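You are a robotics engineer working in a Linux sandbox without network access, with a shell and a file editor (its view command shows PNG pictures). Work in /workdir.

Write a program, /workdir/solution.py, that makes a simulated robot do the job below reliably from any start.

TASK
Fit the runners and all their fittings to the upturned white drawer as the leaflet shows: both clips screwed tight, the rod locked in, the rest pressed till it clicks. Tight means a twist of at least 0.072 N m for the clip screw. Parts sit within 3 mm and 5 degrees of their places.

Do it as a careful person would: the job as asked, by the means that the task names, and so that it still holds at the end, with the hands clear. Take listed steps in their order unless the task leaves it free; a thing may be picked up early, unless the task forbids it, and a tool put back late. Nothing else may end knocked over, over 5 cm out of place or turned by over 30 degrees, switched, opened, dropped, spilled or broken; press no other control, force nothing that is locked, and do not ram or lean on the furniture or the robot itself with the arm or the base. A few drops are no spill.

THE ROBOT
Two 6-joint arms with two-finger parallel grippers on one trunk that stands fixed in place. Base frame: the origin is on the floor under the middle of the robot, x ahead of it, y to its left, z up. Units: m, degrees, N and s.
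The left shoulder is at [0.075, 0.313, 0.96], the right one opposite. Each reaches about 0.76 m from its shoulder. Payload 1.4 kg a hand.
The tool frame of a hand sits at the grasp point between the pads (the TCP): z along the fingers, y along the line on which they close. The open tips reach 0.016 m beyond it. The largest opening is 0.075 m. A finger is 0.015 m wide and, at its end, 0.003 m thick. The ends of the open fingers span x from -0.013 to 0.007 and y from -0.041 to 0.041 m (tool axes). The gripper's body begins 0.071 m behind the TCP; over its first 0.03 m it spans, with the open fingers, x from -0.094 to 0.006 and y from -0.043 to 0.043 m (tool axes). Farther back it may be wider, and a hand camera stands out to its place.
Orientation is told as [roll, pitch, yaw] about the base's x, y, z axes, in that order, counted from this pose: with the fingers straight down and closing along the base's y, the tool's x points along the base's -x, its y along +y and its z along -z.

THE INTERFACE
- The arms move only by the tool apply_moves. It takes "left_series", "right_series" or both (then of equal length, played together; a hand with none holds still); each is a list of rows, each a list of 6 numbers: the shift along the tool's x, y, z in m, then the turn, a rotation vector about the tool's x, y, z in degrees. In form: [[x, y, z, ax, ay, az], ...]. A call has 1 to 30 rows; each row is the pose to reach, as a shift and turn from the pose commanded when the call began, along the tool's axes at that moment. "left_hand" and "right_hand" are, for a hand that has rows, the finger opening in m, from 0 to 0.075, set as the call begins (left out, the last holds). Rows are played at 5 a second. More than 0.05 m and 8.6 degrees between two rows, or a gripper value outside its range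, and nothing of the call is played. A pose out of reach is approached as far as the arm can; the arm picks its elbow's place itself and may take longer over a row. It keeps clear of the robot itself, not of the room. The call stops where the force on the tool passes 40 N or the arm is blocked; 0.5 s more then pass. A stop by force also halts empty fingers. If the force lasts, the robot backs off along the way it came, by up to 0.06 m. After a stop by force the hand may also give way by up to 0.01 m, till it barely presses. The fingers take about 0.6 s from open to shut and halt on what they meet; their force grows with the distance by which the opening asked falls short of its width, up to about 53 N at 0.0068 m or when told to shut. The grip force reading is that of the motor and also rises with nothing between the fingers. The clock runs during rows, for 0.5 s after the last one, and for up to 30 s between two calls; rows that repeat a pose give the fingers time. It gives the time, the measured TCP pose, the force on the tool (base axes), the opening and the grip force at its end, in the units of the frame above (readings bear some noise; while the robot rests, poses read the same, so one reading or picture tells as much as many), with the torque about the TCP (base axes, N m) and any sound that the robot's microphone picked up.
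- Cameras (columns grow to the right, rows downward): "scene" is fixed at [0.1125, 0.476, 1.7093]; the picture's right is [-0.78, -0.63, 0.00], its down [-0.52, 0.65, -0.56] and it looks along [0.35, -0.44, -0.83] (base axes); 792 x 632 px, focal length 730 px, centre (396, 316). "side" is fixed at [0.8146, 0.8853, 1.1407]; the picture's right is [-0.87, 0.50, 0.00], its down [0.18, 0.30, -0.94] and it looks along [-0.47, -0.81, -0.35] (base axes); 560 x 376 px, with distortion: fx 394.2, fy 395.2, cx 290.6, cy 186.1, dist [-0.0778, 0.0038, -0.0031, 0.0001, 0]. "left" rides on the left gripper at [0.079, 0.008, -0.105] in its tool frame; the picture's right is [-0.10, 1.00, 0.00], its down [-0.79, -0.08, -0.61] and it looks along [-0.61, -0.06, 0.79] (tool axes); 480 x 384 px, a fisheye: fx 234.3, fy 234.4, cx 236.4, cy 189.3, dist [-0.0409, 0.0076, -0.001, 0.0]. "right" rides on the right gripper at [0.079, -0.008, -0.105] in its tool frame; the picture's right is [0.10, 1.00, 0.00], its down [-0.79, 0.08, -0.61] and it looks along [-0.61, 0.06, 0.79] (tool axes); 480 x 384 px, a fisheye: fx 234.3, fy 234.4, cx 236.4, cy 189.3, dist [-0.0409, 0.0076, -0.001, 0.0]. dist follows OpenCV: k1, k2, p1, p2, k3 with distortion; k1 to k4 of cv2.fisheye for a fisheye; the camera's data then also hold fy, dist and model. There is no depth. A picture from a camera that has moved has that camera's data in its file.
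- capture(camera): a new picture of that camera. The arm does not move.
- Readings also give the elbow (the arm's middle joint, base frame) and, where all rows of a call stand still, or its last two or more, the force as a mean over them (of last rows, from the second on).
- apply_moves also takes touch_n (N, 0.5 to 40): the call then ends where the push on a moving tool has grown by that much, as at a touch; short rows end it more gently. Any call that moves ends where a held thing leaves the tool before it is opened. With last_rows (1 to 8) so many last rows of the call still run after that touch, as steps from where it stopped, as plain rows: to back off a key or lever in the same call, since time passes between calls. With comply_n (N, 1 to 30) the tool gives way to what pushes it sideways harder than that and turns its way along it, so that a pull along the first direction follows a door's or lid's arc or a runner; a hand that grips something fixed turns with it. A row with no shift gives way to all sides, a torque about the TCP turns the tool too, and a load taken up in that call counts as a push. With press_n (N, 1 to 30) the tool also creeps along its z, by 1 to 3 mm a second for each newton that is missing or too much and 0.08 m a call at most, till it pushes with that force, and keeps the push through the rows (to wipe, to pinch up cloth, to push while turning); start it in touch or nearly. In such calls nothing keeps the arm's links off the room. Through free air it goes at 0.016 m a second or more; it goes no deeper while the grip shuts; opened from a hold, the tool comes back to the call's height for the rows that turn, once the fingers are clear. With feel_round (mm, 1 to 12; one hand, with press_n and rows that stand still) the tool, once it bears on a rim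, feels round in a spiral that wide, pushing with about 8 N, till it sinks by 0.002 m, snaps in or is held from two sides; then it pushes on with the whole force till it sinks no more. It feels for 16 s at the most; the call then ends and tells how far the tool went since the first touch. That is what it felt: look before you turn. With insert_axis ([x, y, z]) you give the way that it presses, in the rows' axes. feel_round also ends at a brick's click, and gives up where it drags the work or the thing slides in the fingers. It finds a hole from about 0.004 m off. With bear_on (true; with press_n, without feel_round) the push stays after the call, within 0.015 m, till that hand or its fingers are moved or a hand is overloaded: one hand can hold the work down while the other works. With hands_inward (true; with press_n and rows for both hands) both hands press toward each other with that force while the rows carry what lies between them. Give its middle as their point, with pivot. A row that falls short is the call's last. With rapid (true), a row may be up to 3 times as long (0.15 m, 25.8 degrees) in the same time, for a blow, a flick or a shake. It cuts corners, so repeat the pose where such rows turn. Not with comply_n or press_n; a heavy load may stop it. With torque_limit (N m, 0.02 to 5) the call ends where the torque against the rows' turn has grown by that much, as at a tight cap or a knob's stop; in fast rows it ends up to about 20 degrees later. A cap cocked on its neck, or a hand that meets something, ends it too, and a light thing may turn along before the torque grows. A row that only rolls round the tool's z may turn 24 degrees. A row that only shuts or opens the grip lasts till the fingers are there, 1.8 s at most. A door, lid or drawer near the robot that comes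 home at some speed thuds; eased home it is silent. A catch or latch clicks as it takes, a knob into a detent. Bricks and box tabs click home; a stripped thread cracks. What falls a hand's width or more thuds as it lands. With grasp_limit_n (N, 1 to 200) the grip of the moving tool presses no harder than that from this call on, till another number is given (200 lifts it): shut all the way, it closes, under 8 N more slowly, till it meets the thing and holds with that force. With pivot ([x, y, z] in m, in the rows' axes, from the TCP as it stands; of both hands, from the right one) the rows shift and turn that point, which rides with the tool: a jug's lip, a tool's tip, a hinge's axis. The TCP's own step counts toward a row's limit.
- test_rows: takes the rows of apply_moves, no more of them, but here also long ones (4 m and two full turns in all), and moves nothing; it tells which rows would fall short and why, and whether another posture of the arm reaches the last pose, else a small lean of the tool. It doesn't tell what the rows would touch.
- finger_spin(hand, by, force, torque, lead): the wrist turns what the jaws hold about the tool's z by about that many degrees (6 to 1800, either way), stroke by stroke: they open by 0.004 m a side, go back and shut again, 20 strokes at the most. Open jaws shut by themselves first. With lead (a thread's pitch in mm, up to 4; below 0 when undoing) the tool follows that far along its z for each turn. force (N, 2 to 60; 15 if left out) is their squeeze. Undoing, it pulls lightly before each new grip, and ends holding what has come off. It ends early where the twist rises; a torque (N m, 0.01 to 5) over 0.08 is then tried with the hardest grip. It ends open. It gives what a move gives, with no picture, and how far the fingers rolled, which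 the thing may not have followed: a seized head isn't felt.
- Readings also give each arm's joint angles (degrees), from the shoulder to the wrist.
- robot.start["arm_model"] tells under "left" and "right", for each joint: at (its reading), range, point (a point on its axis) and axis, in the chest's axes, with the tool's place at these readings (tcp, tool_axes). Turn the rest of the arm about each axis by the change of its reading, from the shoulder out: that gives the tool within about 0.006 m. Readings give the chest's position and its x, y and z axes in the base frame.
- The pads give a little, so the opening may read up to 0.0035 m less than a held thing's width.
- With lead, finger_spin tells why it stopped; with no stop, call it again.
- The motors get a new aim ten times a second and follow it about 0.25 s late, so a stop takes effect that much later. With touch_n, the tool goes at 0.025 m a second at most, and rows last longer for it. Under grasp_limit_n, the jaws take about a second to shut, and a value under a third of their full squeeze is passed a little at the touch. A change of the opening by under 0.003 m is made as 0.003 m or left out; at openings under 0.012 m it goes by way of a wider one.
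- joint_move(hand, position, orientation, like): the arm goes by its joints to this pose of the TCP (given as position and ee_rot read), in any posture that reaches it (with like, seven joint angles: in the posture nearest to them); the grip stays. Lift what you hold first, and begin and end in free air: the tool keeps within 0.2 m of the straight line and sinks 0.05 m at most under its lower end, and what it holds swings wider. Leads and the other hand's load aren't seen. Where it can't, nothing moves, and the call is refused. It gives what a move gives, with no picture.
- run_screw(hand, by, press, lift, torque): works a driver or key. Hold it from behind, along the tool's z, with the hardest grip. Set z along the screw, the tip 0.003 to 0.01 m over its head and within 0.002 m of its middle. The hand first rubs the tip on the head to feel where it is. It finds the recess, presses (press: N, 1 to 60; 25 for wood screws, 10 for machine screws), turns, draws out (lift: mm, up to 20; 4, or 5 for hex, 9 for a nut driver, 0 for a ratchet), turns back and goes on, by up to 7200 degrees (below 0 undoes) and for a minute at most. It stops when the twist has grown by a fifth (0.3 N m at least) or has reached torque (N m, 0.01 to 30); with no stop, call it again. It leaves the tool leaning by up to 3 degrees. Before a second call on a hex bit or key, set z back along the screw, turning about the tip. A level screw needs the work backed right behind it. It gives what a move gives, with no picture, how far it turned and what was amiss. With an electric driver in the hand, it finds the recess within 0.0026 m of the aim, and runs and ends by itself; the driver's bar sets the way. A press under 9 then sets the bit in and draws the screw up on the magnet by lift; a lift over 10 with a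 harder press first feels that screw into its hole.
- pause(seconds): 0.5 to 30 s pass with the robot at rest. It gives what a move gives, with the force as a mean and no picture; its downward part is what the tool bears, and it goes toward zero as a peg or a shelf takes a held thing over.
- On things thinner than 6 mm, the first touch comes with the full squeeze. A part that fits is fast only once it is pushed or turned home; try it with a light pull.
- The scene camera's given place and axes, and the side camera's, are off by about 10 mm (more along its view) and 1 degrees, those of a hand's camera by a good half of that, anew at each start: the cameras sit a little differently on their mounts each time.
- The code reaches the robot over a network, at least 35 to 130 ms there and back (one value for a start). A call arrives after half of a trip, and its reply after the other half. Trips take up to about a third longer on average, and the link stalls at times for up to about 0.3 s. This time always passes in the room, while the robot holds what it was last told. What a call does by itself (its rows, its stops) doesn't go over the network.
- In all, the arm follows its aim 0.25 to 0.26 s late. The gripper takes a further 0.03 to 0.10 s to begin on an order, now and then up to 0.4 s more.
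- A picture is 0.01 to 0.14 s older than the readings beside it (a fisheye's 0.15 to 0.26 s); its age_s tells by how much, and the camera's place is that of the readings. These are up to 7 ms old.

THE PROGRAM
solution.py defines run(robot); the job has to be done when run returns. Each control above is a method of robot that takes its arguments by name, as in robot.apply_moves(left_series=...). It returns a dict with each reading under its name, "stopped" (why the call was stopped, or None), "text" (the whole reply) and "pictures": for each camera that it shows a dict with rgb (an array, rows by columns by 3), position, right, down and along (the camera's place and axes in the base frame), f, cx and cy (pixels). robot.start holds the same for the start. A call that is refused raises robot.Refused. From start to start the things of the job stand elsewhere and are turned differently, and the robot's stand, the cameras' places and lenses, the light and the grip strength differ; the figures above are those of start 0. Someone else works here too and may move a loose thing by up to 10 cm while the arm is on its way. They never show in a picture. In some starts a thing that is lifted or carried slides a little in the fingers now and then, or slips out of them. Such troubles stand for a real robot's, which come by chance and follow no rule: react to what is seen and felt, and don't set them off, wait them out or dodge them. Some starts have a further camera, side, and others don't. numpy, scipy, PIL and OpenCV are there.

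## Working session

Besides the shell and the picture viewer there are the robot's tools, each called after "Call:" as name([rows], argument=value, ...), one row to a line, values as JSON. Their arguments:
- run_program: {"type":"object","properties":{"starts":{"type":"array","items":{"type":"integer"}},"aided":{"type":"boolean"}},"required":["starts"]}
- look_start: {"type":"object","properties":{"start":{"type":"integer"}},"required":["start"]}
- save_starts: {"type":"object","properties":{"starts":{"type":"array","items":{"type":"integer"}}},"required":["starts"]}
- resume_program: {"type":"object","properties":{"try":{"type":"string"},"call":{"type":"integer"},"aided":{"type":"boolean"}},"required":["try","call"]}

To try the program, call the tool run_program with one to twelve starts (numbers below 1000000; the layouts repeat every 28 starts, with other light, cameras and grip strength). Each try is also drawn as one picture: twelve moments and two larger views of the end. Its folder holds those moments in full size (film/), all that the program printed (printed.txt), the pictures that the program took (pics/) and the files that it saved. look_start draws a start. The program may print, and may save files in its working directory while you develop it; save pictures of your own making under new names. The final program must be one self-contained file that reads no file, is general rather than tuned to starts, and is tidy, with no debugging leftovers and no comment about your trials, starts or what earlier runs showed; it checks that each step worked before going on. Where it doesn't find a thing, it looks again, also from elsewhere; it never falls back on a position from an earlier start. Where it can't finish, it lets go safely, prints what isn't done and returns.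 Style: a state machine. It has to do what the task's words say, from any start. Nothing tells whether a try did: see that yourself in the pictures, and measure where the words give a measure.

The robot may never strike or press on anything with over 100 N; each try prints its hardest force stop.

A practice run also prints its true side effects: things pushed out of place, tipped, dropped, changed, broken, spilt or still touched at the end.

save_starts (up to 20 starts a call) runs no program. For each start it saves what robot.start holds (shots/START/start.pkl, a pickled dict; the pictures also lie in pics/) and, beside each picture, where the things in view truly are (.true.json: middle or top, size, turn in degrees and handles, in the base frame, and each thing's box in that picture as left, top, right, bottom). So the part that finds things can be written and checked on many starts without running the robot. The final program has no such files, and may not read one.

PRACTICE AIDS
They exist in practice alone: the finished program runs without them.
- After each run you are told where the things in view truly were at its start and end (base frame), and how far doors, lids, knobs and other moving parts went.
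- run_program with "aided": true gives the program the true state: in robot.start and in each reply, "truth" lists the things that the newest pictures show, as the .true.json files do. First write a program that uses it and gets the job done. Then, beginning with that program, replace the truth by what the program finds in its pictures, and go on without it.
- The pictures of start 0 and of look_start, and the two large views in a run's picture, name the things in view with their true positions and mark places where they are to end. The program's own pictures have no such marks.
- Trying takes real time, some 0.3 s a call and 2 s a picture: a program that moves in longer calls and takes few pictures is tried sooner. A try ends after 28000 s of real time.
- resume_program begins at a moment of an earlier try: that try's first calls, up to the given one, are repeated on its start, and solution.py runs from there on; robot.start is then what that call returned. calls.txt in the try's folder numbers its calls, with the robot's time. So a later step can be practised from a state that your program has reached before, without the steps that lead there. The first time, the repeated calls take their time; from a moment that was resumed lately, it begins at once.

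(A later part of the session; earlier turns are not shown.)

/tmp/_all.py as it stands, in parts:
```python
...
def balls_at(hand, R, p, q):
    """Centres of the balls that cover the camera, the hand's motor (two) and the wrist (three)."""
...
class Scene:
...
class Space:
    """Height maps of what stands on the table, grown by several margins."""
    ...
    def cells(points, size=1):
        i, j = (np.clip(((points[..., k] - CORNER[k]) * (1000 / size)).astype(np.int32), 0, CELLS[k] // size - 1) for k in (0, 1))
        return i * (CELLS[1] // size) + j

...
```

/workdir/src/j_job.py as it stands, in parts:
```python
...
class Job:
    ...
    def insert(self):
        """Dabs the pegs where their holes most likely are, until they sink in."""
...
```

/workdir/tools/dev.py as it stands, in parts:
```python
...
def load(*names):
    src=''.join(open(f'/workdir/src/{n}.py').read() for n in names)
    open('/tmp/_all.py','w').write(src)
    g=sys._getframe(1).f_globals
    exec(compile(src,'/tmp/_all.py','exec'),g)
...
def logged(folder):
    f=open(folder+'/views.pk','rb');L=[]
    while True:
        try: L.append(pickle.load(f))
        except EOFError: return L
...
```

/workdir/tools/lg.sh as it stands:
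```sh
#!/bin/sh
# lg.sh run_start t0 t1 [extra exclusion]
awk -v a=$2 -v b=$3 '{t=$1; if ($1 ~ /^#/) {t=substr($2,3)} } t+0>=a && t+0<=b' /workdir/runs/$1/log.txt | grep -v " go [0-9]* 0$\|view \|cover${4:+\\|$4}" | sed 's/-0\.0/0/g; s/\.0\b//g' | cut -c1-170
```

```bash
cd /workdir; cat src/i_find.py; cat tools/sv.py
```

```text
# ---------------------------------------------------------------- finding parts

WOOD, NEUTRAL, RED, ORANGE, BLUE = range(5)
FAMILY = np.array([WOOD if PAINT[name] in WOODEN else {'red': RED, 'orange': ORANGE, 'blue': BLUE}.get(name, NEUTRAL) for name in PAINTS])
TINTS = {'board': (0, 0, 0), 'table': (-0.2, -0.26, -0.26), 'white': (0.17, 0.3, 0.54)}
LIGHTNESS = {'black': -1.25, 'steel': -0.3, 'grey': -0.4, 'ivory': 0.05}


def main_paint(part):
    return part.shape.solids[0].paint


def colours_of(view, scene, bodies):
    """Each pixel's colour family and lightness, judged against the wood and the drawer in the same picture."""
    if view.colours is None:
        logs = np.log(cv2.GaussianBlur(view.rgb, (0, 0), 0.7) + 3)
        y, x = np.mgrid[4:view.height:8, 4:view.width:8].reshape(2, -1)
        rays = view.rays(np.c_[x, y])
        depth, _, _, paint, _ = cast(view.T[:3, 3], rays, bodies)
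        paint[~view.inside(np.c_[x, y]) | ~scene.in_range(view.T[:3, 3] + rays * np.minimum(depth, 9)[:, None])] = 0
        known = [logs[y, x][paint == PAINT[name]] - tint for name, tint in TINTS.items()]
        known = np.vstack(known) if sum(map(len, known)) > 10 else np.log(COLOURS[[PAINT['board']]])
        logs -= np.median(known - known[:, 1:2], 0) + np.median(known[:, 1])
        red, blue = logs[..., 0] - logs[..., 1], logs[..., 2] - logs[..., 1]
        cool, light = blue - red, logs[..., 1]
        rules = [(red > 0.26) & (blue < -0.55 * red) & (cool < np.interp(light, (-1.8, -0.8), (-1.3, -0.55))), (red > 0.5), cool > 0.75,
                 cool > np.interp(light, (-1.9, -1.5, -1.15, -0.5), (-0.25, -0.12, 0.02, 0.16))]
        view.colours = np.select(rules, [ORANGE, RED, BLUE, NEUTRAL], WOOD).astype(np.uint8), light
    return view.colours


def find_leaflet(views, scene, hand):
    """Takes in where the table's wood gives way to the leaflet behind one side of the board."""
    x, y = (a.ravel() for a in np.meshgrid(np.arange(0.2, 0.35, 0.002), SIGN[hand] * np.arange(0.1, 0.42, 0.005)))
    points, votes = apply(scene.table.T, np.c_[x, y, 0 * x]), np.zeros(len(x))
    for view in views:
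        bodies, eye, pixels = scene.landmarks() + scene.surroundings() + view.riders(), view.T[:3, 3], view.project(points)
        far = np.linalg.norm(points - eye, axis=1)
        seen = view.inside(pixels) & (cast(eye, (points - eye) / far[:, None], bodies)[0] > far - 0.002) & (view.score > 0.4)
        wood = colours_of(view, scene, bodies)[0][tuple(pixels[seen, ::-1].round().astype(int).T)] == WOOD
        votes[seen] += np.where(wood, 1, -1.5) / far[seen] ** 2
    lines = [(middle, slope) for middle in np.arange(0.21, 0.33, 0.002) for slope in np.arange(-0.2, 0.21, 0.01)]
    if (votes > 0).sum() > 100:
        scene.feet[hand] = max(lines, key=lambda line: votes[x < line[0] + line[1] * (y - 0.26 * SIGN[hand])].sum())
        scene.ground = ground_heights(scene.table.T, scene.feet)


class Patch:
    """The pixels of a view round a place: what is known to lie there, and where something else shows."""

    def __init__(self, view, scene, part=None, centre=None, radius=None):
        bodies = scene.landmarks(part) + scene.surroundings(part) + view.riders()
        family, light = colours_of(view, scene, bodies)
        self.view, self.eye = view, view.T[:3, 3]
        low, high = vec(0, 0), vec(view.width, view.height)
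        if centre is not None:
            middle, reach = view.project(centre)[0], 1.15 * view.focal[0] * radius / max(norm(centre - self.eye), 0.05) + 3
            low, high = np.clip(middle - reach, low, high - 4), np.clip(middle + reach, low + 4, high)
        window = np.s_[int(low[1]):int(high[1]), int(low[0]):int(high[0])]
        y, x = np.mgrid[window]
        self.size, self.pixels = x.shape, np.c_[x.ravel(), y.ravel()].astype(float)
        self.rays = view.rays(self.pixels)
        self.depth, _, _, paint, normal = cast(self.eye, self.rays, bodies)
        self.behind = self.eye + self.rays * np.minimum(self.depth, 9)[:, None]
        fair = view.inside(self.pixels) & scene.in_range(self.behind) & self._shrunk(self.depth > 0.095, 4)
        wood = self._shrunk(fair & (FAMILY[paint] == WOOD) & (paint > 0))
        white = self._shrunk(fair & (paint == PAINT['white']) & (normal[:, 2] > 0.9))
        self.rgb, self.light, shows = view.rgb[window], light[window].ravel(), family[window].ravel()
        shade = cv2.morphologyEx(light, cv2.MORPH_CLOSE, np.ones((45, 45)))[window].ravel()
        dark = self.light < np.maximum(shade, (np.median(self.light[white]) if white.any() else 0) - 0.4) - 0.45
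        self.plain = wood | white
        self.shows = np.where(wood | white & ((shows != NEUTRAL) | dark), shows, WOOD)
        self.shows[white & (shows == WOOD) & dark] = NEUTRAL
        self.family = shows

    def _shrunk(self, mask, by=2):
        return cv2.erode(mask.reshape(self.size).astype(np.uint8), disk(by)).ravel() > 0

    def blobs(self, family):
        """The connected areas of one colour family, as lists of pixel numbers."""
        mask = cv2.morphologyEx((self.shows == family).reshape(self.size).astype(np.uint8), cv2.MORPH_OPEN, disk(0.9))
        count, labels = cv2.connectedComponents(cv2.dilate(mask, disk(1.4)))
        labels = (labels * mask).ravel()
        at = np.flatnonzero(labels)
        return [at[labels[at] == k] for k in range(1, count)]

    def filled(self, mask):
        """The mask with those pixels of its blurred rim that are more like its inside than like what lies round it."""
        def mean(where):
            weight = where.reshape(self.size).astype(np.float32)
            share = cv2.GaussianBlur(weight, (0, 0), 2.0)[..., None] + 1e-6
            return cv2.GaussianBlur(self.rgb * weight[..., None], (0, 0), 2.0) / share

        rim = ~self._shrunk(~mask, 2)
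        inside, outside = (((self.rgb - mean(where)) ** 2).sum(2).ravel() for where in (mask, ~rim))
        return mask | rim & self.plain & (inside < outside)

    def drawn(self, body):
        """The pixels in which the body would show, and the colour family of each."""
        depth, _, _, paint, _ = cast(self.eye, self.rays, [body])
        return depth < self.depth + 0.001, FAMILY[paint]

    def cover(self, body):
        """How many of the body's pixels lie before a plain background, and how many of those have its colours."""
        drawn, family = self.drawn(body)
        drawn &= self.plain
        return vec(drawn.sum(), (self.shows == family)[drawn].sum())


class Spot:
    """A place where a picture shows something that isn't accounted for."""

    def __init__(self, patch, pixels, family):
        behind = patch.behind[pixels]
        ray = unit(patch.rays[pixels].mean(0))
        self.ground = float(np.percentile(behind[:, 2], 30))
        far = (self.ground + 0.007 - patch.eye[2]) / min(ray[2], -0.05)
        self.place, self.family, self.far = patch.eye + far * ray, family, far
        self.area = len(pixels) * (far / patch.view.focal[0]) ** 2
        self.light = float(np.median(patch.light[pixels]))
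        self.girth = math.sqrt(np.linalg.eigvalsh(np.cov(patch.pixels[pixels].T))[0] + 0.1) * 4 * far / patch.view.focal[0]

    def unlike(self, part):
        """How badly the spot's size and shade suit the part."""
        paint = main_paint(part)
        if FAMILY[paint] != self.family:
            return math.inf
        size = math.log(self.area / (0.22 * ConvexHull(part.hull).area))
        shade = self.light - LIGHTNESS.get(list(PAINTS)[paint], self.light)
        return (size / (1.1 if size < 0 else 0.5)) ** 2 + (shade / 0.55) ** 2 + self.far / 0.25


def spots_in(view, scene, part=None):
    patch = Patch(view, scene, part)
    spots = [Spot(patch, pixels, family) for family in (NEUTRAL, RED, ORANGE, BLUE) for pixels in patch.blobs(family) if len(pixels) > 14]
    return [s for s in spots if s.area > 25 * MM * MM and s.girth > 0.0045 and s.far < 0.42]


def even_turns(step):
    """Downward directions spread evenly over the sphere."""
    n = int(41253 / step ** 2)
    z, a = 1 - (2 * np.arange(n) + 1) / n, np.arange(n) * math.pi * (3 - math.sqrt(5))
    return np.c_[np.sqrt(1 - z * z) * np.cos(a), np.sqrt(1 - z * z) * np.sin(a), z]


def orientations(part):
    """Orientations to try for a loose part, each with the number of its rest, or -1 if it leans."""
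    if part.axis is None:
        downs = even_turns(13)
    else:
        downs = np.array([turn(EY, a) @ part.axis for a in range(0, 181, 6)])
    yaws = lambda step: np.array([turn(EZ, a) for a in range(0, 360, step)])
    flat = np.vstack([yaws(4) @ facing(down) for down, _ in part.rests])
    others = np.vstack([yaws(12) @ facing(down) for down in downs])
    return np.vstack([flat, others]), np.r_[np.repeat(np.arange(len(part.rests)), 90), np.full(len(others), -1)]


class Sighting:
    """The pose of a part near a place, from its outline and edges in some views."""

    def __init__(self, part, views, scene, space, place):
        self.part, self.views, self.space = part, views, space
        self.fixed = scene.landmarks(part) + scene.surroundings(part)
        self.patches = [Patch(v, scene, part, place, 1.5 * part.shape.radius + 0.012) for v in views]
        self.masks = [self._mask(patch, place) for patch in self.patches]
        self.score, self.lead, self.T = 0.0, 0.0, None
        if max(mask.sum() for mask in self.masks) < 20:
            return
        self.ranked = sorted((self.polished(*guess) for guess in self._guesses()), key=lambda found: -found[0])
        self.score, self.T = self.ranked[0][:2]
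        self.lead = self.score - max([s for s, T, *_ in self.ranked if part.apart(T, self.T) > 0.004], default=0.0)
        self.light = np.clip(np.median(np.concatenate([patch.light[mask] for patch, mask in zip(self.patches, self.masks)])), -1.5, 0.1)
        self.score -= np.interp(abs(self.light - LIGHTNESS.get(list(PAINTS)[main_paint(part)], self.light)), (0.55, 0.95), (0, 0.3))

    def _mask(self, patch, place):
        mask, way = np.zeros(len(patch.pixels), bool), unit(place - patch.eye)
        blobs = patch.blobs(FAMILY[main_paint(self.part)])
        misses = [np.linalg.norm(patch.rays[b] - way, axis=1).min() * norm(place - patch.eye) for b in blobs]
        near = [(len(b) / (1 + (miss / 0.006) ** 2), i) for i, (b, miss) in enumerate(zip(blobs, misses)) if miss < 0.02]
        if near:
            first = blobs[max(near)[1]]
            for b in blobs:
                spread = np.linalg.norm(patch.rays[b] - patch.rays[first].mean(0), axis=1).max() * norm(place - patch.eye)
                mask[b] = b is first or (spread < self.part.shape.radius and len(b) > 8)
            mask = patch.filled(mask)
            patch.shows[mask] = FAMILY[main_paint(self.part)]
        return mask

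    def _tangents(self):
        """Planes through the cameras that touch the outline, and whether the part surely ends there."""
        normals, offsets, sure, grounds = [], [], [], []
        for patch, mask in zip(self.patches, self.masks):
            if mask.sum() < 20:
                continue
            px, ground = patch.pixels[mask], np.percentile(patch.behind[mask, 2], 20)
            hidden = (~patch.plain | (patch.behind[:, 2] > ground + 0.003)) & ~mask
            hidden = cv2.dilate(hidden.reshape(patch.size).astype(np.uint8), disk(2)).ravel()[mask] > 0
            grounds.append(ground)
            for a in np.arange(16) * math.pi / 8:
                u = vec(math.cos(a), math.sin(a))
                i = (px @ u).argmax()
                edge = px[i] + 0.5 * u
                rays = patch.view.rays(np.array([edge, edge + vec(-u[1], u[0])]))
                normals.append(unit(np.cross(rays[1], rays[0])))
                offsets.append(normals[-1] @ patch.eye)
                sure.append(not hidden[i])
        return np.array(normals), np.array(offsets), np.array(sure), min(grounds)

    def _guesses(self):
        part, family = self.part, FAMILY[main_paint(self.part)]
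        N, D, sure, ground = self._tangents()
        V = np.vstack([s.V for s in part.shape.solids if FAMILY[s.paint] == family])
        V = V[ConvexHull(V).vertices].astype(np.float32)
        R, rests = orientations(part)
        reach = np.vstack([((N @ some).astype(np.float32) @ V.T).max(2) for some in np.array_split(R, 1 + len(R) // 500)])
        A, b = np.vstack([N, EZ]), np.c_[D - reach, ground - (R[:, 2] @ part.hull.T).min(1)]
        weight = np.r_[np.where(sure, 1, 0.02), 6.0]
        p = b * weight @ A @ np.linalg.inv(A.T @ (A * weight[:, None]))
        miss = (p @ A.T - b) / MM
        miss[:, :-1] = np.where(sure, miss[:, :-1], np.minimum(miss[:, :-1], 0))
        cost = np.log1p((miss / 0.8) ** 2).mean(1)
        corners = part.hull[::1 + len(part.hull) // 24] @ R.transpose(0, 2, 1) + p[:, None]
        cost += 0.5 * (corners[..., 2] < self.space.height(corners) - 0.003).mean(1)
        guesses = []
        for wanted, more in [(rests == k, 1) for k, rest in enumerate(part.rests) if rest[1] > 9] + [(rests >= 0, 4), (rests < 0, 6)]:
            count = len(guesses) + more
            for i in np.flatnonzero(wanted)[np.argsort(cost[wanted])][:400]:
                T = pose(R[i], p[i])
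                if len(guesses) < count and all(angle(part.nearest(T, G)[:3, :3].T @ G[:3, :3]) > 22 for G, _ in guesses):
                    guesses.append((T, part.rests[rests[i]][1] if rests[i] >= 0 else 0))
        return guesses

    def polished(self, T, steadiness):
        """A guess moved on to the pictures' edges, with its score; steadiness is the tilt that its rest survives, if it has one."""
        part, flat = self.part, steadiness > 0
        body, slack = part.body(T), 0.006 if part.long else 0.0015
        prior = stiffness((slack, slack, 0.0004), (1.5, 1.5, 8)) if flat else stiffness((slack, slack, 0.001), 8)
        fit = Fit(self.views, [body], self.fixed, body.centre(), prior, None, (9, 6) * part.long + (4, 2.5, 1.5), 150 + 250 * part.long)
        T = fit.M @ T
        both = either = 0
        for patch, mask in zip(self.patches, self.masks):
            drawn, family = patch.drawn(part.body(T))
            drawn &= patch.plain
            both += (drawn & (patch.shows == family)).sum()
            either += (drawn | mask).sum()
        overlap = both / max(either, 1)
        corners = apply(T, part.hull)
        lowest = (corners[:, 2] - self.space.height(corners)).min()
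        leans = self.space.height(corners, 2).max() > corners[:, 2].min() + 0.005
        unlikely = np.interp(steadiness, (5, 15), (0.06, 0)) if flat else 0.045 if leans else 0.1
        return 0.6 * overlap + 0.4 * fit.score - unlikely - 0.02 * min(max(abs(lowest) / MM - 1.5, 0), 2), T, overlap, fit.score, flat
"""sv.py run_start cols scale n1 n2 ...: logged views with the model's outline"""
import sys;sys.path.insert(0,'/workdir/tools');from dev import *
load('a_base','b_shapes','c_vision','d_models','e_arm','f_scene','g_space')
folder='/workdir/runs/'+sys.argv[1];L=logged(folder);scene=Scene();ims=[]
for a in sys.argv[4:]:
    n=int(a.rstrip('r'));v,d=view_of(folder,n,L);scene_of(scene,d)
    B=scene.landmarks()+scene.bodies('loose','set')
    if d['held'] is not None: B.append([p for p in scene.parts if p.name==d['part']][0].body(d['tool']@d['held']))
    im=draw(v,[] if a.endswith('r') else [outline(v,B,v.riders())[::2]],float(sys.argv[3]));cv2.putText(im,a,(3,14),0,0.5,(0,255,0),1);ims.append(im)
grid(ims,int(sys.argv[2]))
```

```bash
cd /workdir; cat tools/dev.py; cat > tools/camlow.py <<'E'
import sys,glob;sys.path.insert(0,'/workdir/tools');from dev import *
load('a_base','b_shapes','c_vision','d_models','e_arm','f_scene','g_space')
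scene=Scene()
for p in scene.parts:p.state='lost'
space=Space(scene)
rows=[]
for folder in sorted(glob.glob('/workdir/runs/03[0-3]_start*')):
    try: L=logged(folder)
    except Exception as e: continue
    for n,d in (L.items() if isinstance(L,dict) else enumerate(L)):
        T=d['tool'];R,p=T[None,:3,:3],T[None,:3,3]
        c=balls_at(d['hand'],R,p,d['q'][None]);sizes=np.array([0,1,1,2,2,2])
        over=(c[...,2]-space.coarse.ravel()[space.cells(c,4)+sizes*space.coarse[0].size]*1e-4)[0]
        if over.min()<0.014: rows.append((over.min()*1e3,over.argmin(),folder[-12:],d['n'],d['part'],d['held'] is not None,(c[0,over.argmin()]*1e3).round()))
for r in sorted(rows,key=lambda r:r[0])[:45]: print(f'{r[0]:.1f}',*r[1:])
E
OMP_NUM_THREADS=1 python tools/camlow.py
```

```text
import sys,json,glob,pickle,os,time
def load(*names):
    src=''.join(open(f'/workdir/src/{n}.py').read() for n in names)
    open('/tmp/_all.py','w').write(src)
    g=sys._getframe(1).f_globals
    exec(compile(src,'/tmp/_all.py','exec'),g)
import cv2,numpy as np
np.set_printoptions(precision=4,suppress=True,linewidth=160)
def pic(f):
    p=json.load(open(f[:-4]+'.json')); p['rgb']=cv2.imread(f)[:,:,::-1].copy(); return p
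def draw(view,sets,sc=2,agree=None,crop=None,gamma=0.7):
    im=(np.clip(view.rgb/np.percentile(view.rgb,99),0,1)**gamma*255).astype(np.uint8)[:,:,::-1]
    x0,y0=0,0
    if crop is not None:
        x0,y0,S=int(crop[0]-crop[2]//2),int(crop[1]-crop[2]//2),crop[2]
        im=cv2.copyMakeBorder(im,400,400,400,400,0)[y0+400:y0+400+S,x0+400:x0+400+S]
    im=cv2.resize(im,None,fx=sc,fy=sc,interpolation=cv2.INTER_CUBIC)
    for k,px in enumerate(sets):
        for i,p in enumerate(px):
            a=1 if agree is None else agree[k][i]
            q=((p-[x0,y0]+0.5)*sc-0.5)*16
            if abs(q).max()<1e6: cv2.circle(im,(int(q[0]),int(q[1])),12,(0,255,0) if a>0.4 else (255,0,255),-1,cv2.LINE_AA,4)
    return im
def grid(ims,cols,out='/workdir/v/a.png'):
    h=max(i.shape[0] for i in ims);w=max(i.shape[1] for i in ims)
    M=np.zeros(((len(ims)+cols-1)//cols*h,cols*w,3),np.uint8)
    for k,i in enumerate(ims): M[k//cols*h:k//cols*h+i.shape[0],k%cols*w:k%cols*w+i.shape[1]]=i
    cv2.imwrite(out,M)
def truth(s):
    return json.load(open(f'/workdir/shots/{s}/pics/000_scene.true.json'))['things']
def centre(s):
    t={x['name']:x['centre'] for x in truth(s%28)}
    r=t['right runner']
    return np.array([r[0],r[1]+0.212,0.72])
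def views_of(folder):
    """Views saved by a survey, rebuilt."""
    g=sys._getframe(1).f_globals;out=[];G={h:g['Gripper'](h) for h in('left','right')}
    for d in pickle.load(open(folder+'/views.pkl','rb')):
        v=g['View'](dict(rgb=d['rgb'],f=d['focal'][0],fy=d['focal'][1],cx=d['middle'][0],cy=d['middle'][1],dist=d['dist'],model=d['model'],right=[1,0,0],down=[0,1,0],along=[0,0,1],position=[0,0,0]))
        v.T=d['T'];v.own=[g['Body'](b.shape,T) for b,T in zip(G[d['hand']].bodies(0.07),d['own'])];v.tag=d['tag'];v.hand=d['hand'];v.score=d['score'];v.placed=v.score>0.42;out.append(v)
    return out
def logged(folder):
    f=open(folder+'/views.pk','rb');L=[]
    while True:
        try: L.append(pickle.load(f))
        except EOFError: return L
def view_of(folder,n,L=None):
    """Logged view number n of a run, rebuilt; also its record."""
    g=sys._getframe(1).f_globals;L=L or logged(folder);d=L[n-1]
    files=sorted((f for f in glob.glob(folder+'/pics/*.png') if not os.path.basename(f).startswith('000') and f.endswith(('left.png','right.png'))),key=lambda f:int(os.path.basename(f).split('_')[0]))
    v=g['View'](pic(files[n-1]));v.T=d['T'];v.tool=d['tool'];v.own=[g['Body'](b.shape,T) for b,T in zip(g['Gripper'](d['hand']).bodies(0.07),d['own'])];v.score=d['score']
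    if 'base' in d: v.others=[g['Body'](g['TRUNK'],d['base'])]
    return v,d
def scene_of(scene,d):
    for p,(s,T) in zip(scene.parts,d['parts']): p.state,p.T=s,T
    scene.feet=d.get('feet',{'left':(0.29,0),'right':(0.24,0)})
    if 'table' in d: scene.follow(np.linalg.inv(d['table'])@scene.table.T) if 0 else setattr(scene,'table',type(scene.table)(scene.table.shape,d['table'],'table'));scene.ground=sys._getframe(1).f_globals['ground_heights'](d['table'],scene.feet)
    return scene
def outline(view,bodies,fixed=()):
    g=sys._getframe(1).f_globals;e=g['Edges'](view,bodies,list(fixed));return view.project(e.P)
def arm_of(folder,n,L=None):
    """An Arm calibrated by the logged views up to number n, standing where it took that view."""
    g=sys._getframe(1).f_globals;L=L or logged(folder);d=L[n-1];hand=d['hand']
    A=g['Arm'].__new__(g['Arm']);A.hand,A.side,A.gripper,A.mount,A.q=hand,g['SIGN'][hand],g['Gripper'](hand),d['mount'],d['q']
    first=[e for e in L if e['hand']==hand][0];board=g['forward'](hand,first['q'])@g['inv'](first['tool'])
    A.calibration=c=g['Calibration'](hand,g['pose'](None,g['apply'](g['forward'](hand,first['q']),(0,0,0))-first['tool'][:3,3]))
    for e in L[:n]:
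        if e['hand']==hand and e['score']>0.4: B=4*c.doubt(e['q']);c.learn(e['q'],0.0,e['tool'],B,np.linalg.inv(np.linalg.inv(B)+g['stiffness'](0.0004,0.1)))
    A.opening=A.width=0.075;A.bias=g['USUAL_BIAS'];A.adrift=False;A.burden=0;A.burden_at=np.zeros(3);A.heard=[];A.command=A.read=g['forward'](hand,A.q);A.rest=g['solve'](hand,g['pose'](g['DOWN'],(0.27,0.42*A.side,0.97)))
    return A
-463.5 4 030_start302 161 right buffer False [ -93. -539.  165.]
-442.7 4 033_start345 140 right wheel False [ 137. -540.  185.]
-442.5 4 033_start345 128 right wheel False [ 125. -539.  186.]
-442.1 4 033_start345 249 right buffer False [ 135. -537.  186.]
-441.4 4 033_start345 85 right wheel False [ 137. -540.  187.]
-440.3 4 033_start345 229 right wheel False [ 136. -539.  188.]
-439.9 4 033_start345 217 right wheel False [ 123. -540.  188.]
-123.8 0 033_start405 149 left damper False [333. -99. 131.]
-115.6 0 033_start405 161 left damper False [303. 167.  84.]
-112.1 0 033_start405 159 left damper False [290. 177.  67.]
-106.7 0 033_start413 256 right lock False [ 309. -222.  107.]
-90.7 0 031_start371 245 left bearing False [320. 288. 144.]
-89.3 0 033_start395 102 left clip False [296. 237.  96.]
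-85.2 0 033_start413 243 right lock False [ 293. -228.  100.]
-84.5 4 033_start345 254 left lever True [293. 333. 165.]
-81.6 0 033_start405 163 left damper False [260. 184.  48.]
-80.2 0 030_start293 62 left lock False [268. 438.  57.]
-74.2 0 033_start405 287 left lock False [266. 472.  63.]
-74.1 1 033_start405 284 left lock False [260. 274.  85.]
-72.0 0 030_start283 112 left clip False [284. 261. 100.]
-70.0 1 033_start405 157 left lock False [282. 427. 131.]
-68.5 4 033_start405 283 left lock False [304. 393. 202.]
-68.3 0 031_start371 179 right lock False [ 298. -386.  124.]
-66.5 4 033_start345 298 left buffer True [299. 292. 190.]
-66.3 0 031_start364 90 left buffer False [278. 463.  91.]
-64.2 1 031_start364 203 right bearing True [ 275. -230.  123.]
-62.5 0 030_start283 104 right damper False [ 285. -256.  109.]
-61.2 4 033_start395 178 left buffer False [305. 375. 210.]
-60.5 4 033_start345 253 left lever False [291. 335. 182.]
-57.9 1 033_start395 88 left buffer False [296. 347. 164.]
-57.5 4 033_start345 245 left buffer False [303. 178. 206.]
-57.4 0 031_start364 109 left lever False [ 79. 160.  53.]
-52.6 4 033_start395 246 left bearing True [285. 487. 183.]
-52.5 0 031_start364 87 left lever False [267. 294.  84.]
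-52.1 0 033_start413 260 right damper False [ 254. -223.   64.]
-50.7 1 033_start405 141 left lock False [273. 408. 136.]
-49.3 0 030_start280 50 left lever False [ 81. 159.  61.]
-48.5 4 030_start293 81 left lock True [286. 402. 187.]
-47.4 4 033_start345 297 left buffer False [297. 293. 209.]
-46.7 1 033_start405 288 left lock False [271. 286. 133.]
-44.7 0 031_start364 192 right bearing False [ 317. -294.  183.]
-43.6 0 030_start280 54 left lever False [ 70. 159.  67.]
-42.5 1 031_start364 202 right bearing False [ 267. -225.  131.]
-39.6 0 033_start413 268 right damper False [ 264. -238.   90.]
-39.3 4 033_start406 29 None False [297. 218. 218.]
```

```bash
cd /workdir; sed -i 's/^space=Space(scene)/scene.ground=scene.ground*0;space=Space(scene)/' tools/camlow.py; OMP_NUM_THREADS=1 python tools/camlow.py | head -50
```

```text
-65.0 4 033_start406 52 left wheel True [-383.  418.  -18.]
-62.9 4 033_start406 51 left wheel False [-399.  414.  -16.]
-57.4 0 031_start364 109 left lever False [ 79. 160.  53.]
-49.3 0 030_start280 50 left lever False [ 81. 159.  61.]
-43.6 0 030_start280 54 left lever False [ 70. 159.  67.]
-31.4 0 031_start355 101 right buffer True [-218. -232.  -11.]
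-31.2 0 030_start293 35 right bearing False [  83. -158.   79.]
-30.4 0 033_start395 237 right buffer True [-205. -386.  -10.]
-11.4 0 033_start395 232 right buffer False [-205. -383.    9.]
-11.1 0 031_start355 100 right buffer False [-217. -232.   10.]
-9.6 0 033_start395 236 right buffer False [-204. -392.   11.]
-7.9 0 033_start395 228 right buffer True [-216. -375.   13.]
-7.6 0 031_start369 67 left wheel True [-214.  377.   13.]
-7.5 0 033_start369 62 left wheel True [-216.  374.   13.]
-7.5 0 031_start352 123 right buffer True [-212. -382.   13.]
-7.3 0 031_start366 102 left buffer True [-243.  162.   14.]
-7.2 0 031_start355 125 left bearing True [-224.  384.   14.]
-7.1 0 033_start393 178 left buffer True [-222.  233.   14.]
-6.7 0 033_start361 129 left bearing True [-221.  391.   14.]
-6.3 0 031_start371 123 right buffer True [-238. -307.   15.]
-6.3 0 031_start366 152 left bearing True [-252.  154.   15.]
-6.2 0 033_start413 80 right lever True [-230. -243.   15.]
-4.2 0 031_start355 88 left buffer True [-214.  380.   17.]
-4.0 0 031_start364 167 right buffer True [-209. -387.   17.]
-2.9 0 033_start369 153 right bearing True [-253. -156.   18.]
-2.5 4 033_start406 101 left screw False [-393.  466.   44.]
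-1.9 0 033_start395 209 right damper True [  64. -427.   44.]
-1.4 0 033_start405 206 left damper True [-177.  315.   37.]
-1.2 0 031_start371 202 right bearing True [ 123. -292.   38.]
-0.2 0 030_start287 65 right bearing True [  62. -323.   39.]
-0.2 0 033_start405 253 right bearing True [ 152. -335.   39.]
0.2 0 033_start395 183 left buffer True [174. 236.  39.]
0.6 0 033_start405 216 left damper True [-175.  159.   39.]
1.0 0 031_start355 111 right bearing True [-225. -236.   22.]
1.4 0 033_start405 289 left lock False [131. 345.  40.]
1.5 0 031_start371 221 right lock False [ 167. -216.   40.]
2.6 0 030_start293 81 left lock True [218. 445.  23.]
2.6 0 033_start405 225 left damper True [-180.  205.   41.]
2.7 3 033_start405 159 left damper False [176. 124. 129.]
3.0 0 031_start364 110 left lever True [ 85. 164.  45.]
3.2 0 031_start340 131 right lock True [ -70. -443.   41.]
3.3 0 031_start364 10 None False [ 114. -342.   42.]
3.6 4 033_start345 303 left buffer True [114. 188. 130.]
3.8 0 030_start280 78 right bearing True [  92. -305.   43.]
3.8 0 031_start364 162 right buffer True [  55. -361.   48.]
```

```bash
cd /workdir; awk '{t=$1; if ($1 ~ /^#/) {t=substr($2,3)} } t+0>=2456 && t+0<=2495' runs/033_start405/log.txt | cut -c1-200; cat > /tmp/q.py <<'E'
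import sys;sys.path.insert(0,'/workdir/tools');from dev import *
load('a_base','b_shapes','c_vision','d_models','e_arm','f_scene','g_space')
L=logged('/workdir/runs/033_start405')
for n in (288,289,290,291):
    d=L[n-1];print(n,d['call'],d['tool'][:3,3]*1e3,d['tool'][:3,2],d['tool'][:3,0],np.degrees(d['q']),d['score'],balls_at(d['hand'],d['tool'][None,:3,:3],d['tool'][None,:3,3],d['q'][None])[0,0]*1e3)
E
python /tmp/q.py; python tools/sv.py 033_start405 2 1 289 290
```

```text
 2458   view 282 #1150 0.69 [0.9 0.3 -0.3 -0.1 -0.1 -0.0]
 2458 check 0.83 [0.0 -0.1 -1.2 -0.2 0.5 0.1] (snap) 
 2458 == left lock loose 4 #1150 [318.7 305.8 6.9] tilt 1
 2458 take L 1.8/5.8 w22 o36 lean50c cz0.0 tip [-0.7 0.0 5.9] c [0.0 1.0 0.0] 
 2458 go 1 0
 2462 go 1 0
 2466   view 283 #1153 0.62 [-0.3 -0.3 -0.5 -0.0 -0.0 0.1]
 2466 cover 769 428
 2466 hover 0.62 0.56 [1.9 -0.2 2.6 0.6 1.3 -1.9] tilt 1/0 ERR[1.4 2.6 2.5]
 2489 reach 6 [-19.7 4.6 -8.2] [-14.5 4.8 -8.8] [1.0 -1.3 1.2 4.1 0.2 1.4]
 2493 anchor [11.6 3.2 18.0 0.4 -4.0 -0.7]
288 1209 [299.4791 327.4021  26.0808] [ 0.579   0.3227 -0.7487] [-0.8114  0.1388 -0.5677] [ -8.625   78.3029  37.2658  31.8617 -28.5583  -2.8585] 0.0 [161.6208 310.3256  65.7006]
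289 1211 [272.7855 351.1845  12.4326] [ 0.6629  0.0672 -0.7457] [-0.7418 -0.0759 -0.6663] [-1.3179 61.4111 76.4369  1.4313 -9.6646 -8.3358] 0.6876376648589329 [131.1513 345.3099  40.2088]
290 1226 [261.3907 356.8912  51.4624] [ 0.3642 -0.3145 -0.8766] [ 0.0945 -0.9239  0.3708] [ 10.7775  63.3447  64.6066  32.0457  18.684  -96.674 ] 0.7655610840527525 [219.8524 310.8298 181.9199]
291 1228 [265.4504 398.7149  73.8418] [ 0.2708  0.0009 -0.9626] [ 0.1629 -0.9856  0.045 ] [  9.3073  65.0415  48.6429  51.5294  -0.7609 -94.4459] 0.7443190250026845 [240.4129 311.4309 186.1845]
```

View /workdir/v/a.png

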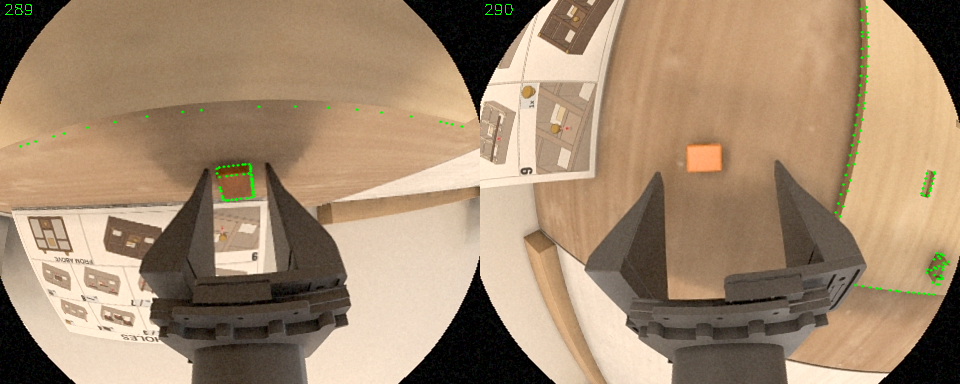

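```bash
cd /workdir; sed -i 's/(288,289,290,291)/(283,284,285)/' /tmp/q.py; python /tmp/q.py; python tools/sv.py 033_start405 2 1 283 284; sh tools/lg.sh 033_start405 2541 2700 | head -40
```

```text
283 1153 [308.1876 314.2926  27.2774] [ 0.4232 -0.6181 -0.6625] [-0.3554  0.5593 -0.7489] [ 4.529  79.6073 35.8863 32.5033 36.5506 46.1348] 0.6218325776284729 [235.6791 438.7272  38.449 ]
284 1190 [345.7686 315.089   14.8644] [ 0.6914 -0.0044 -0.7224] [0.2251 0.9515 0.2096] [ -8.1222  75.5526  56.9649   4.8667 -10.6082  99.1944] 0.9201113799626222 [291.6714 395.7621 121.7831]
285 1203 [276.8521 246.5429  75.9132] [ 0.69   -0.0176 -0.7236] [0.3742 0.8644 0.3358] [-17.349   56.0573  83.031   -0.2447 -16.1862 104.3555] 0.8635373309479362 [235.3293 319.4977 193.4704]
 2541 anchor [0.1 1.5 -1.4 -0.2 -0.3 0.3]
 2541 == left lock loose 7 #1188 [320.7 305.6 9.5] tilt 1
 2541 take L 2.1/6.3 w28 o42 lean50c cz0 tip [0 13.6 5.9] c [-1 0 0] 
 2541 hook 14 lean45f cz0.7 [54.6 8.7 -4.4]
 2563 reach 6 [-3.9 -5.6 -18] [-9.3 1.1 -16.3] [1 -1.3 1.2 4.1 0.2 1.4]
 2573 hooked [0.7 -3 -3.8] TRUE([296.5 340.1 7] 154 0)
 2577 == left lock lost 7 #1201 [320.7 305.6 9.5] tilt 1
 2577 go 3 4
 2584 sighting ((left lock 0.66)) 0.01 tilt 28/25 ERR[2.8 -1.8 -0.5]
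 2590 sighting ((left lock 0.69)) 0.08 tilt 25/25 ERR[2 -2.4 -1.3]
 2590 spot [288.2 349.7 7] -1 left lock
 2590 == left lock loose 8 #1209 [289.7 350.5 6.7] tilt 25
 2590 take L 0.8/1.1 w22 o36 lean45c cz0 tip [6.6 0 4.3] c [0 1 0] 
 2593 hover 0.7 0.69 [0 -0.4 -1 0.7 0.2 1.9] tilt 25/25 ERR[2.1 -2.8 -2.3]
 2611 reach 6 [-7.7 -1.3 -7] [-2.4 -3 -6.7] [1 -1.3 1.2 4.1 0.2 1.4]
 2617 anchor [-13 -1.4 -25.9 0.3 2.8 0]
 2619 anchor [4 -1.7 1.4 -0.1 -0.3 0]
 2621 anchor [2.1 -1.3 2 -0.2 -0.3 -0.2]
 2621 == left lock lost 9 #1224 [289.7 350.1 5.7] tilt 25
 2634 sighting ((left lock 0.68)) 0.08 tilt 27/25 ERR[2 -2.3 -0.3]
 2634 spot [284.1 349.8 7] -0.8 left lock
 2634 == left lock loose 10 #1230 [289.7 350.7 7.7] tilt 27
 2634 take L 4.2/5.1 w22 o36 lean37c cz0 tip [-2.7 0 3.9] c [0 1 0] 
 2634 hook 14 lean45f cz-0.7 [38.3 -26.5 -2.8]
 2655 reach 5 [1.1 1.3 4.8] [-2.7 -0.1 -1.4] [1 -1.3 1.2 4.1 0.2 1.4]
 2665 hooked [0.1 -3.2 3] TRUE([243.4 351.9 8] 107 25)
 2669 == left lock lost 10 #1241 [289.7 350.7 7.7] tilt 27
 2679 sighting ((left lock 0.69)) 0.03 tilt 28/25 ERR[2.3 -1.8 -0.3]
 2684 sighting ((left lock 0.7)) 0.1 tilt 27/25 ERR[2.4 -1.8 -0.2]
 2684 spot [236.2 355.3 7] -0.7 left lock
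 2684 == left lock loose 11 #1249 [236.1 354 7.8] tilt 27
 2684 take L 0.7/1.6 w22 o36 lean37c cz0 tip [-2.7 0 3.9] c [0 1 0] 
 2689 hover 0.47 0.84 [0.5 1 -0.6 -0.1 1.4 1.9] tilt 26/25 ERR[2.9 -0.8 -0.8]
 2694 reach 1 [-1.2 2.1 0.1] [0.6 0.2 0.9] [1.3 -1.3 1.5 4.1 0.5 1.2]
 2696 shut 0.0207 0.022 50.7
 2696 held 0.41 0.41 63 [-0.5 0 0.2 0 1.3 0] tilt 25/24 ERR[3.3 -1.8 -0.6]
 2699 leave (True lean12c cz0 [99 114 129] tilt 0)
```

View /workdir/v/a.png

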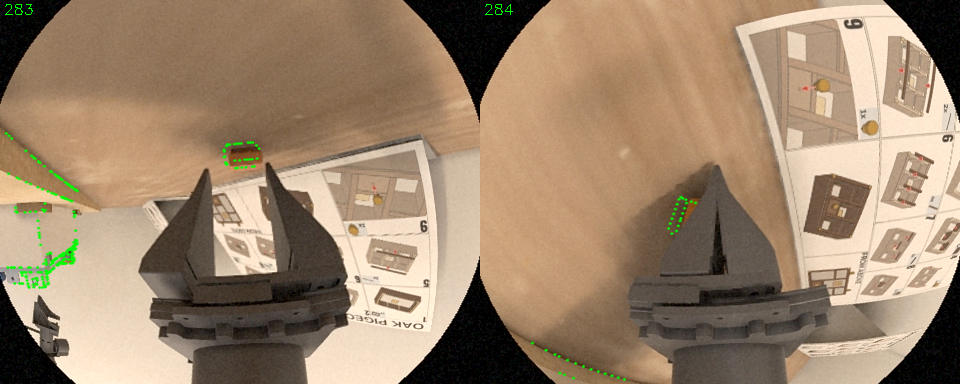

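```bash
cd /workdir; grep -l joint_move src/* bak/*/* 2>/dev/null | head; grep -h joint_move runs/*/calls.txt | head -5 | cut -c1-300
```

```text
src/x_fric.py
bak/src_0130/x_fric.py
bak/src_031/x_fric.py
bak/src_033/x_fric.py
191 194.1 s joint_move
194 196.7 s joint_move
197 199.4 s joint_move
209 211.0 s joint_move
217 218.7 s joint_move
```

```bash
cd /workdir; awk '{t=$1; if ($1 ~ /^#/) {t=substr($2,3)} } t+0>=270 && t+0<=470' runs/033_start406/log.txt | sed "s/'left hand out of reach, approached as far as the arm can'//; s/the arm would meet the robot's body/BODY/g" | cut -c1-190 | grep -v cover | head -90
```

```text
  276 reach 2 [0.4 -3.7 0.5] [0.3 -0.6 -0.4] [-0.1 1.5 2.1 0.8 0.0 0.6]
  278 shut 0 0.02152 42.4
  282 == left wheel lost 0 #130 [-188.6 381.1 13.9] tilt 126
  282 go 2 0
  284   view 48 #132 0.73 [-0.2 -0.2 -0.2 -0.1 -0.0 -0.0]
  284 go 4 0
  288   view 49 #134 0.65 [-0.4 -0.6 0.4 -0.0 0.0 0.1]
  288 go 5 0
  292   view 50 #136 0.71 [-0.1 -1.3 0.3 -0.0 -0.0 -0.1]
  292 sighting ((left wheel 0.71)) 0.1 tilt 40/38 ERR[-0.2 -0.7 0.2]
  292 spot [-184.8 374.8 7.0] -1.1 left wheel
  292 == left screw loose 0 #136 [-185.7 329.8 3.6] tilt 82
  292 take L 7.7/9.4 w9 o14 lean52f cz-0.0 tip [-0.7 0.0 0.1] c [0.0 1.0 0.0] 
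  292 == left wheel loose 1 #136 [-185.2 374.3 8.2] tilt 40
  292 take L 2.3/3.4 w22 o36 lean70f cz0.0 tip [-1.1 0.0 4.9] c [0.0 1.0 0.0] 
  292 go 1 0.3397
  298   view 51 #138 0.66 [-1.1 1.4 -1.1 0.3 0.3 -0.0]
  298 hover 0.38 1 [-0.2 0.0 -0.3 -0.1 -0.0 0.2] tilt 40/38 ERR[-0.4 -0.7 -0.2]
  302 reach 0 [0.7 -0.6 -0.4] [0.7 -0.6 -0.4] [-0.3 1.5 2.0 0.7 -0.1 0.5]
  304 shut 0.0206 0.02163 56.1
  304   view 52 #141 0.68 [-0.5 1.1 -0.4 0.2 0.1 0.2]
  304 held 0.49 0.63 47 [-1.1 0.2 -2.8 0.0 -19.8 0.0] tilt 21/39 ERR[-2.0 -0.4 -1.0]
  306 leave (False lean9f cz0.0 [2.6 311.5 25.1] tilt 41)
  306 go 5 3.276
   #143 t=309 apply_moves {: "row 1 (row 1: BODY; short by 0.013 m and 0.0 degrees)"}
  309 TROUBLE lay Trouble() (lay hover)
   #145 t=313 apply_moves {: "row 9 (row 9: BODY; short by 0.012 m and 4.0 degrees)"}
   #146 t=314 apply_moves {: "row 1 (row 1: BODY; short by 0.02 m and 5.0 degrees)"}
   #147 t=315 apply_moves {: "row 1 (row 1: BODY; short by 0.021 m and 5.0 degrees)"}
   #148 t=315 apply_moves {: "row 1 (row 1: BODY; short by 0.02 m and 5.0 degrees)"}
   #149 t=316 apply_moves {: "row 1 (row 1: BODY; short by 0.021 m and 5.0 degrees)"}
   #150 t=317 apply_moves {: "row 1 (row 1: BODY; short by 0.019 m and 5.0 degrees)"}
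   #151 t=318 apply_moves {: "row 1 (row 1: BODY; short by 0.019 m and 4.0 degrees)"}
   #152 t=319 apply_moves {: "row 1 (row 1: BODY; short by 0.019 m and 4.0 degrees)"}
   #153 t=320 apply_moves {: "row 1 (row 1: BODY; short by 0.02 m and 4.0 degrees)"}
   #155 t=322 apply_moves {: "row 1 (row 1: BODY; short by 0.004 m and 2.0 degrees)"}
   #156 t=322 apply_moves {: "row 1 (row 1: BODY; short by 0.029 m and 3.0 degrees)"}
   #157 t=323 apply_moves {: "row 1 (row 1: BODY; short by 0.029 m and 3.0 degrees)"}
   #158 t=324 apply_moves {: "row 1 (row 1: BODY; short by 0.029 m and 3.0 degrees)"}
   #159 t=325 apply_moves {: "row 1 (row 1: BODY; short by 0.029 m and 3.0 degrees)"}
   #160 t=326 apply_moves {: "row 1 (row 1: BODY; short by 0.031 m and 3.0 degrees)"}
   #161 t=327 apply_moves {: "row 1 (row 1: BODY; short by 0.03 m and 3.0 degrees)"}
   #162 t=328 apply_moves {: "row 1 (row 1: BODY; short by 0.028 m and 3.0 degrees)"}
   #163 t=328 apply_moves {: "row 1 (row 1: BODY; short by 0.029 m and 3.0 degrees)"}
   #165 t=331 apply_moves {: "row 5 (row 5: BODY; short by 0.007 m and 3.0 degrees)"}
   #166 t=332 apply_moves {: "row 1 (row 1: BODY; short by 0.027 m and 4.0 degrees)"}
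   #167 t=333 apply_moves {: "row 1 (row 1: BODY; short by 0.026 m and 3.0 degrees)"}
   #168 t=334 apply_moves {: "row 1 (row 1: BODY; short by 0.027 m and 3.0 degrees)"}
   #169 t=335 apply_moves {: "row 1 (row 1: BODY; short by 0.025 m and 3.0 degrees)"}
   #170 t=335 apply_moves {: "row 1 (row 1: BODY; short by 0.026 m and 3.0 degrees)"}
   #171 t=336 apply_moves {: "row 1 (row 1: BODY; short by 0.025 m and 3.0 degrees)"}
   #172 t=337 apply_moves {: "row 1 (row 1: BODY; short by 0.025 m and 3.0 degrees)"}
   #173 t=338 apply_moves {: "row 1 (row 1: BODY; short by 0.025 m and 3.0 degrees)"}
   #175 t=341 apply_moves {: "row 5 (row 5: BODY; short by 0.004 m and 1.0 degrees)"}
   #176 t=342 apply_moves {: "row 1 (row 1: BODY; short by 0.025 m and 3.0 degrees)"}
   #177 t=342 apply_moves {: "row 1 (row 1: BODY; short by 0.025 m and 3.0 degrees)"}
   #178 t=343 apply_moves {: "row 1 (row 1: BODY; short by 0.024 m and 3.0 degrees)"}
   #179 t=344 apply_moves {: "row 1 (row 1: BODY; short by 0.023 m and 2.0 degrees)"}
   #180 t=345 apply_moves {: "row 1 (row 1: BODY; short by 0.022 m and 2.0 degrees)"}
   #181 t=346 apply_moves {: "row 1 (row 1: BODY; short by 0.023 m and 2.0 degrees)"}
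   #182 t=347 apply_moves {: "row 1 (row 1: BODY; short by 0.023 m and 2.0 degrees)"}
   #183 t=347 apply_moves {: "row 1 (row 1: BODY; short by 0.02 m and 2.0 degrees)"}
   #185 t=351 apply_moves {: "row 7 (row 7: BODY; short by 0.003 m and 4.0 degrees)"}
   #186 t=352 apply_moves {: "row 1 (row 1: BODY; short by 0.021 m and 1.0 degrees)"}
   #187 t=352 apply_moves {: "row 1 (row 1: BODY; short by 0.021 m and 1.0 degrees)"}
   #188 t=353 apply_moves {: "row 1 (row 1: BODY; short by 0.021 m and 1.0 degrees)"}
   #189 t=354 apply_moves {: "row 1 (row 1: BODY; short by 0.022 m and 1.0 degrees)"}
   #190 t=355 apply_moves {: "row 1 (row 1: BODY; short by 0.021 m and 1.0 degrees)"}
   #191 t=356 apply_moves {: "row 1 (row 1: BODY; short by 0.02 m and 1.0 degrees)"}
   #192 t=357 apply_moves {: "row 1 (row 1: BODY; short by 0.02 m and 1.0 degrees)"}
   #193 t=357 apply_moves {: "row 1 (row 1: BODY; short by 0.02 m and 1.0 degrees)"}
  362 anchor [-0.5 -4.6 -12.7 -1.6 -0.0 -0.6]
   #197 t=363 apply_moves {: "row 1 (row 1: BODY; short by 0.01 m and 3.0 degrees)"}
   #198 t=364 apply_moves {: "row 1 (row 1: BODY; short by 0.01 m and 3.0 degrees)"}
   #199 t=365 apply_moves {: "row 1 (row 1: BODY; short by 0.01 m and 3.0 degrees)"}
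   #200 t=366 apply_moves {: "row 1 (row 1: BODY; short by 0.01 m and 3.0 degrees)"}
   #201 t=366 apply_moves {: "row 1 (row 1: BODY; short by 0.011 m and 3.0 degrees)"}
   #202 t=367 apply_moves {: "row 1 (row 1: BODY; short by 0.01 m and 3.0 degrees)"}
   #203 t=368 apply_moves {: "row 1 (row 1: BODY; short by 0.01 m and 3.0 degrees)"}
   #206 t=372 apply_moves {: "row 1 (row 1: BODY; short by 0.006 m and 3.0 degrees)"}
   #207 t=372 apply_moves {: "row 1 (row 1: BODY; short by 0.007 m and 3.0 degrees)"}
   #208 t=373 apply_moves {: "row 1 (row 1: BODY; short by 0.005 m and 3.0 degrees)"}
   #209 t=374 apply_moves {: "row 1 (row 1: BODY; short by 0.005 m and 3.0 degrees)"}
   #210 t=375 apply_moves {: "row 1 (row 1: BODY; short by 0.005 m and 3.0 degrees)"}
   #211 t=376 apply_moves {: "row 1 (row 1: BODY; short by 0.004 m and 3.0 degrees)"}
   #212 t=376 apply_moves {: "row 1 (row 1: BODY; short by 0.004 m and 2.0 degrees)"}
   #213 t=377 apply_moves {: "row 1 (row 1: BODY; short by 0.004 m and 2.0 degrees)"}
   #216 t=381 apply_moves {: "row 1 (row 1: BODY; short by 0.006 m and 4.0 degrees)"}
   #217 t=382 apply_moves {: "row 1 (row 1: BODY; short by 0.007 m and 3.0 degrees)"}
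   #218 t=383 apply_moves {: "row 1 (row 1: BODY; short by 0.006 m and 3.0 degrees)"}
```

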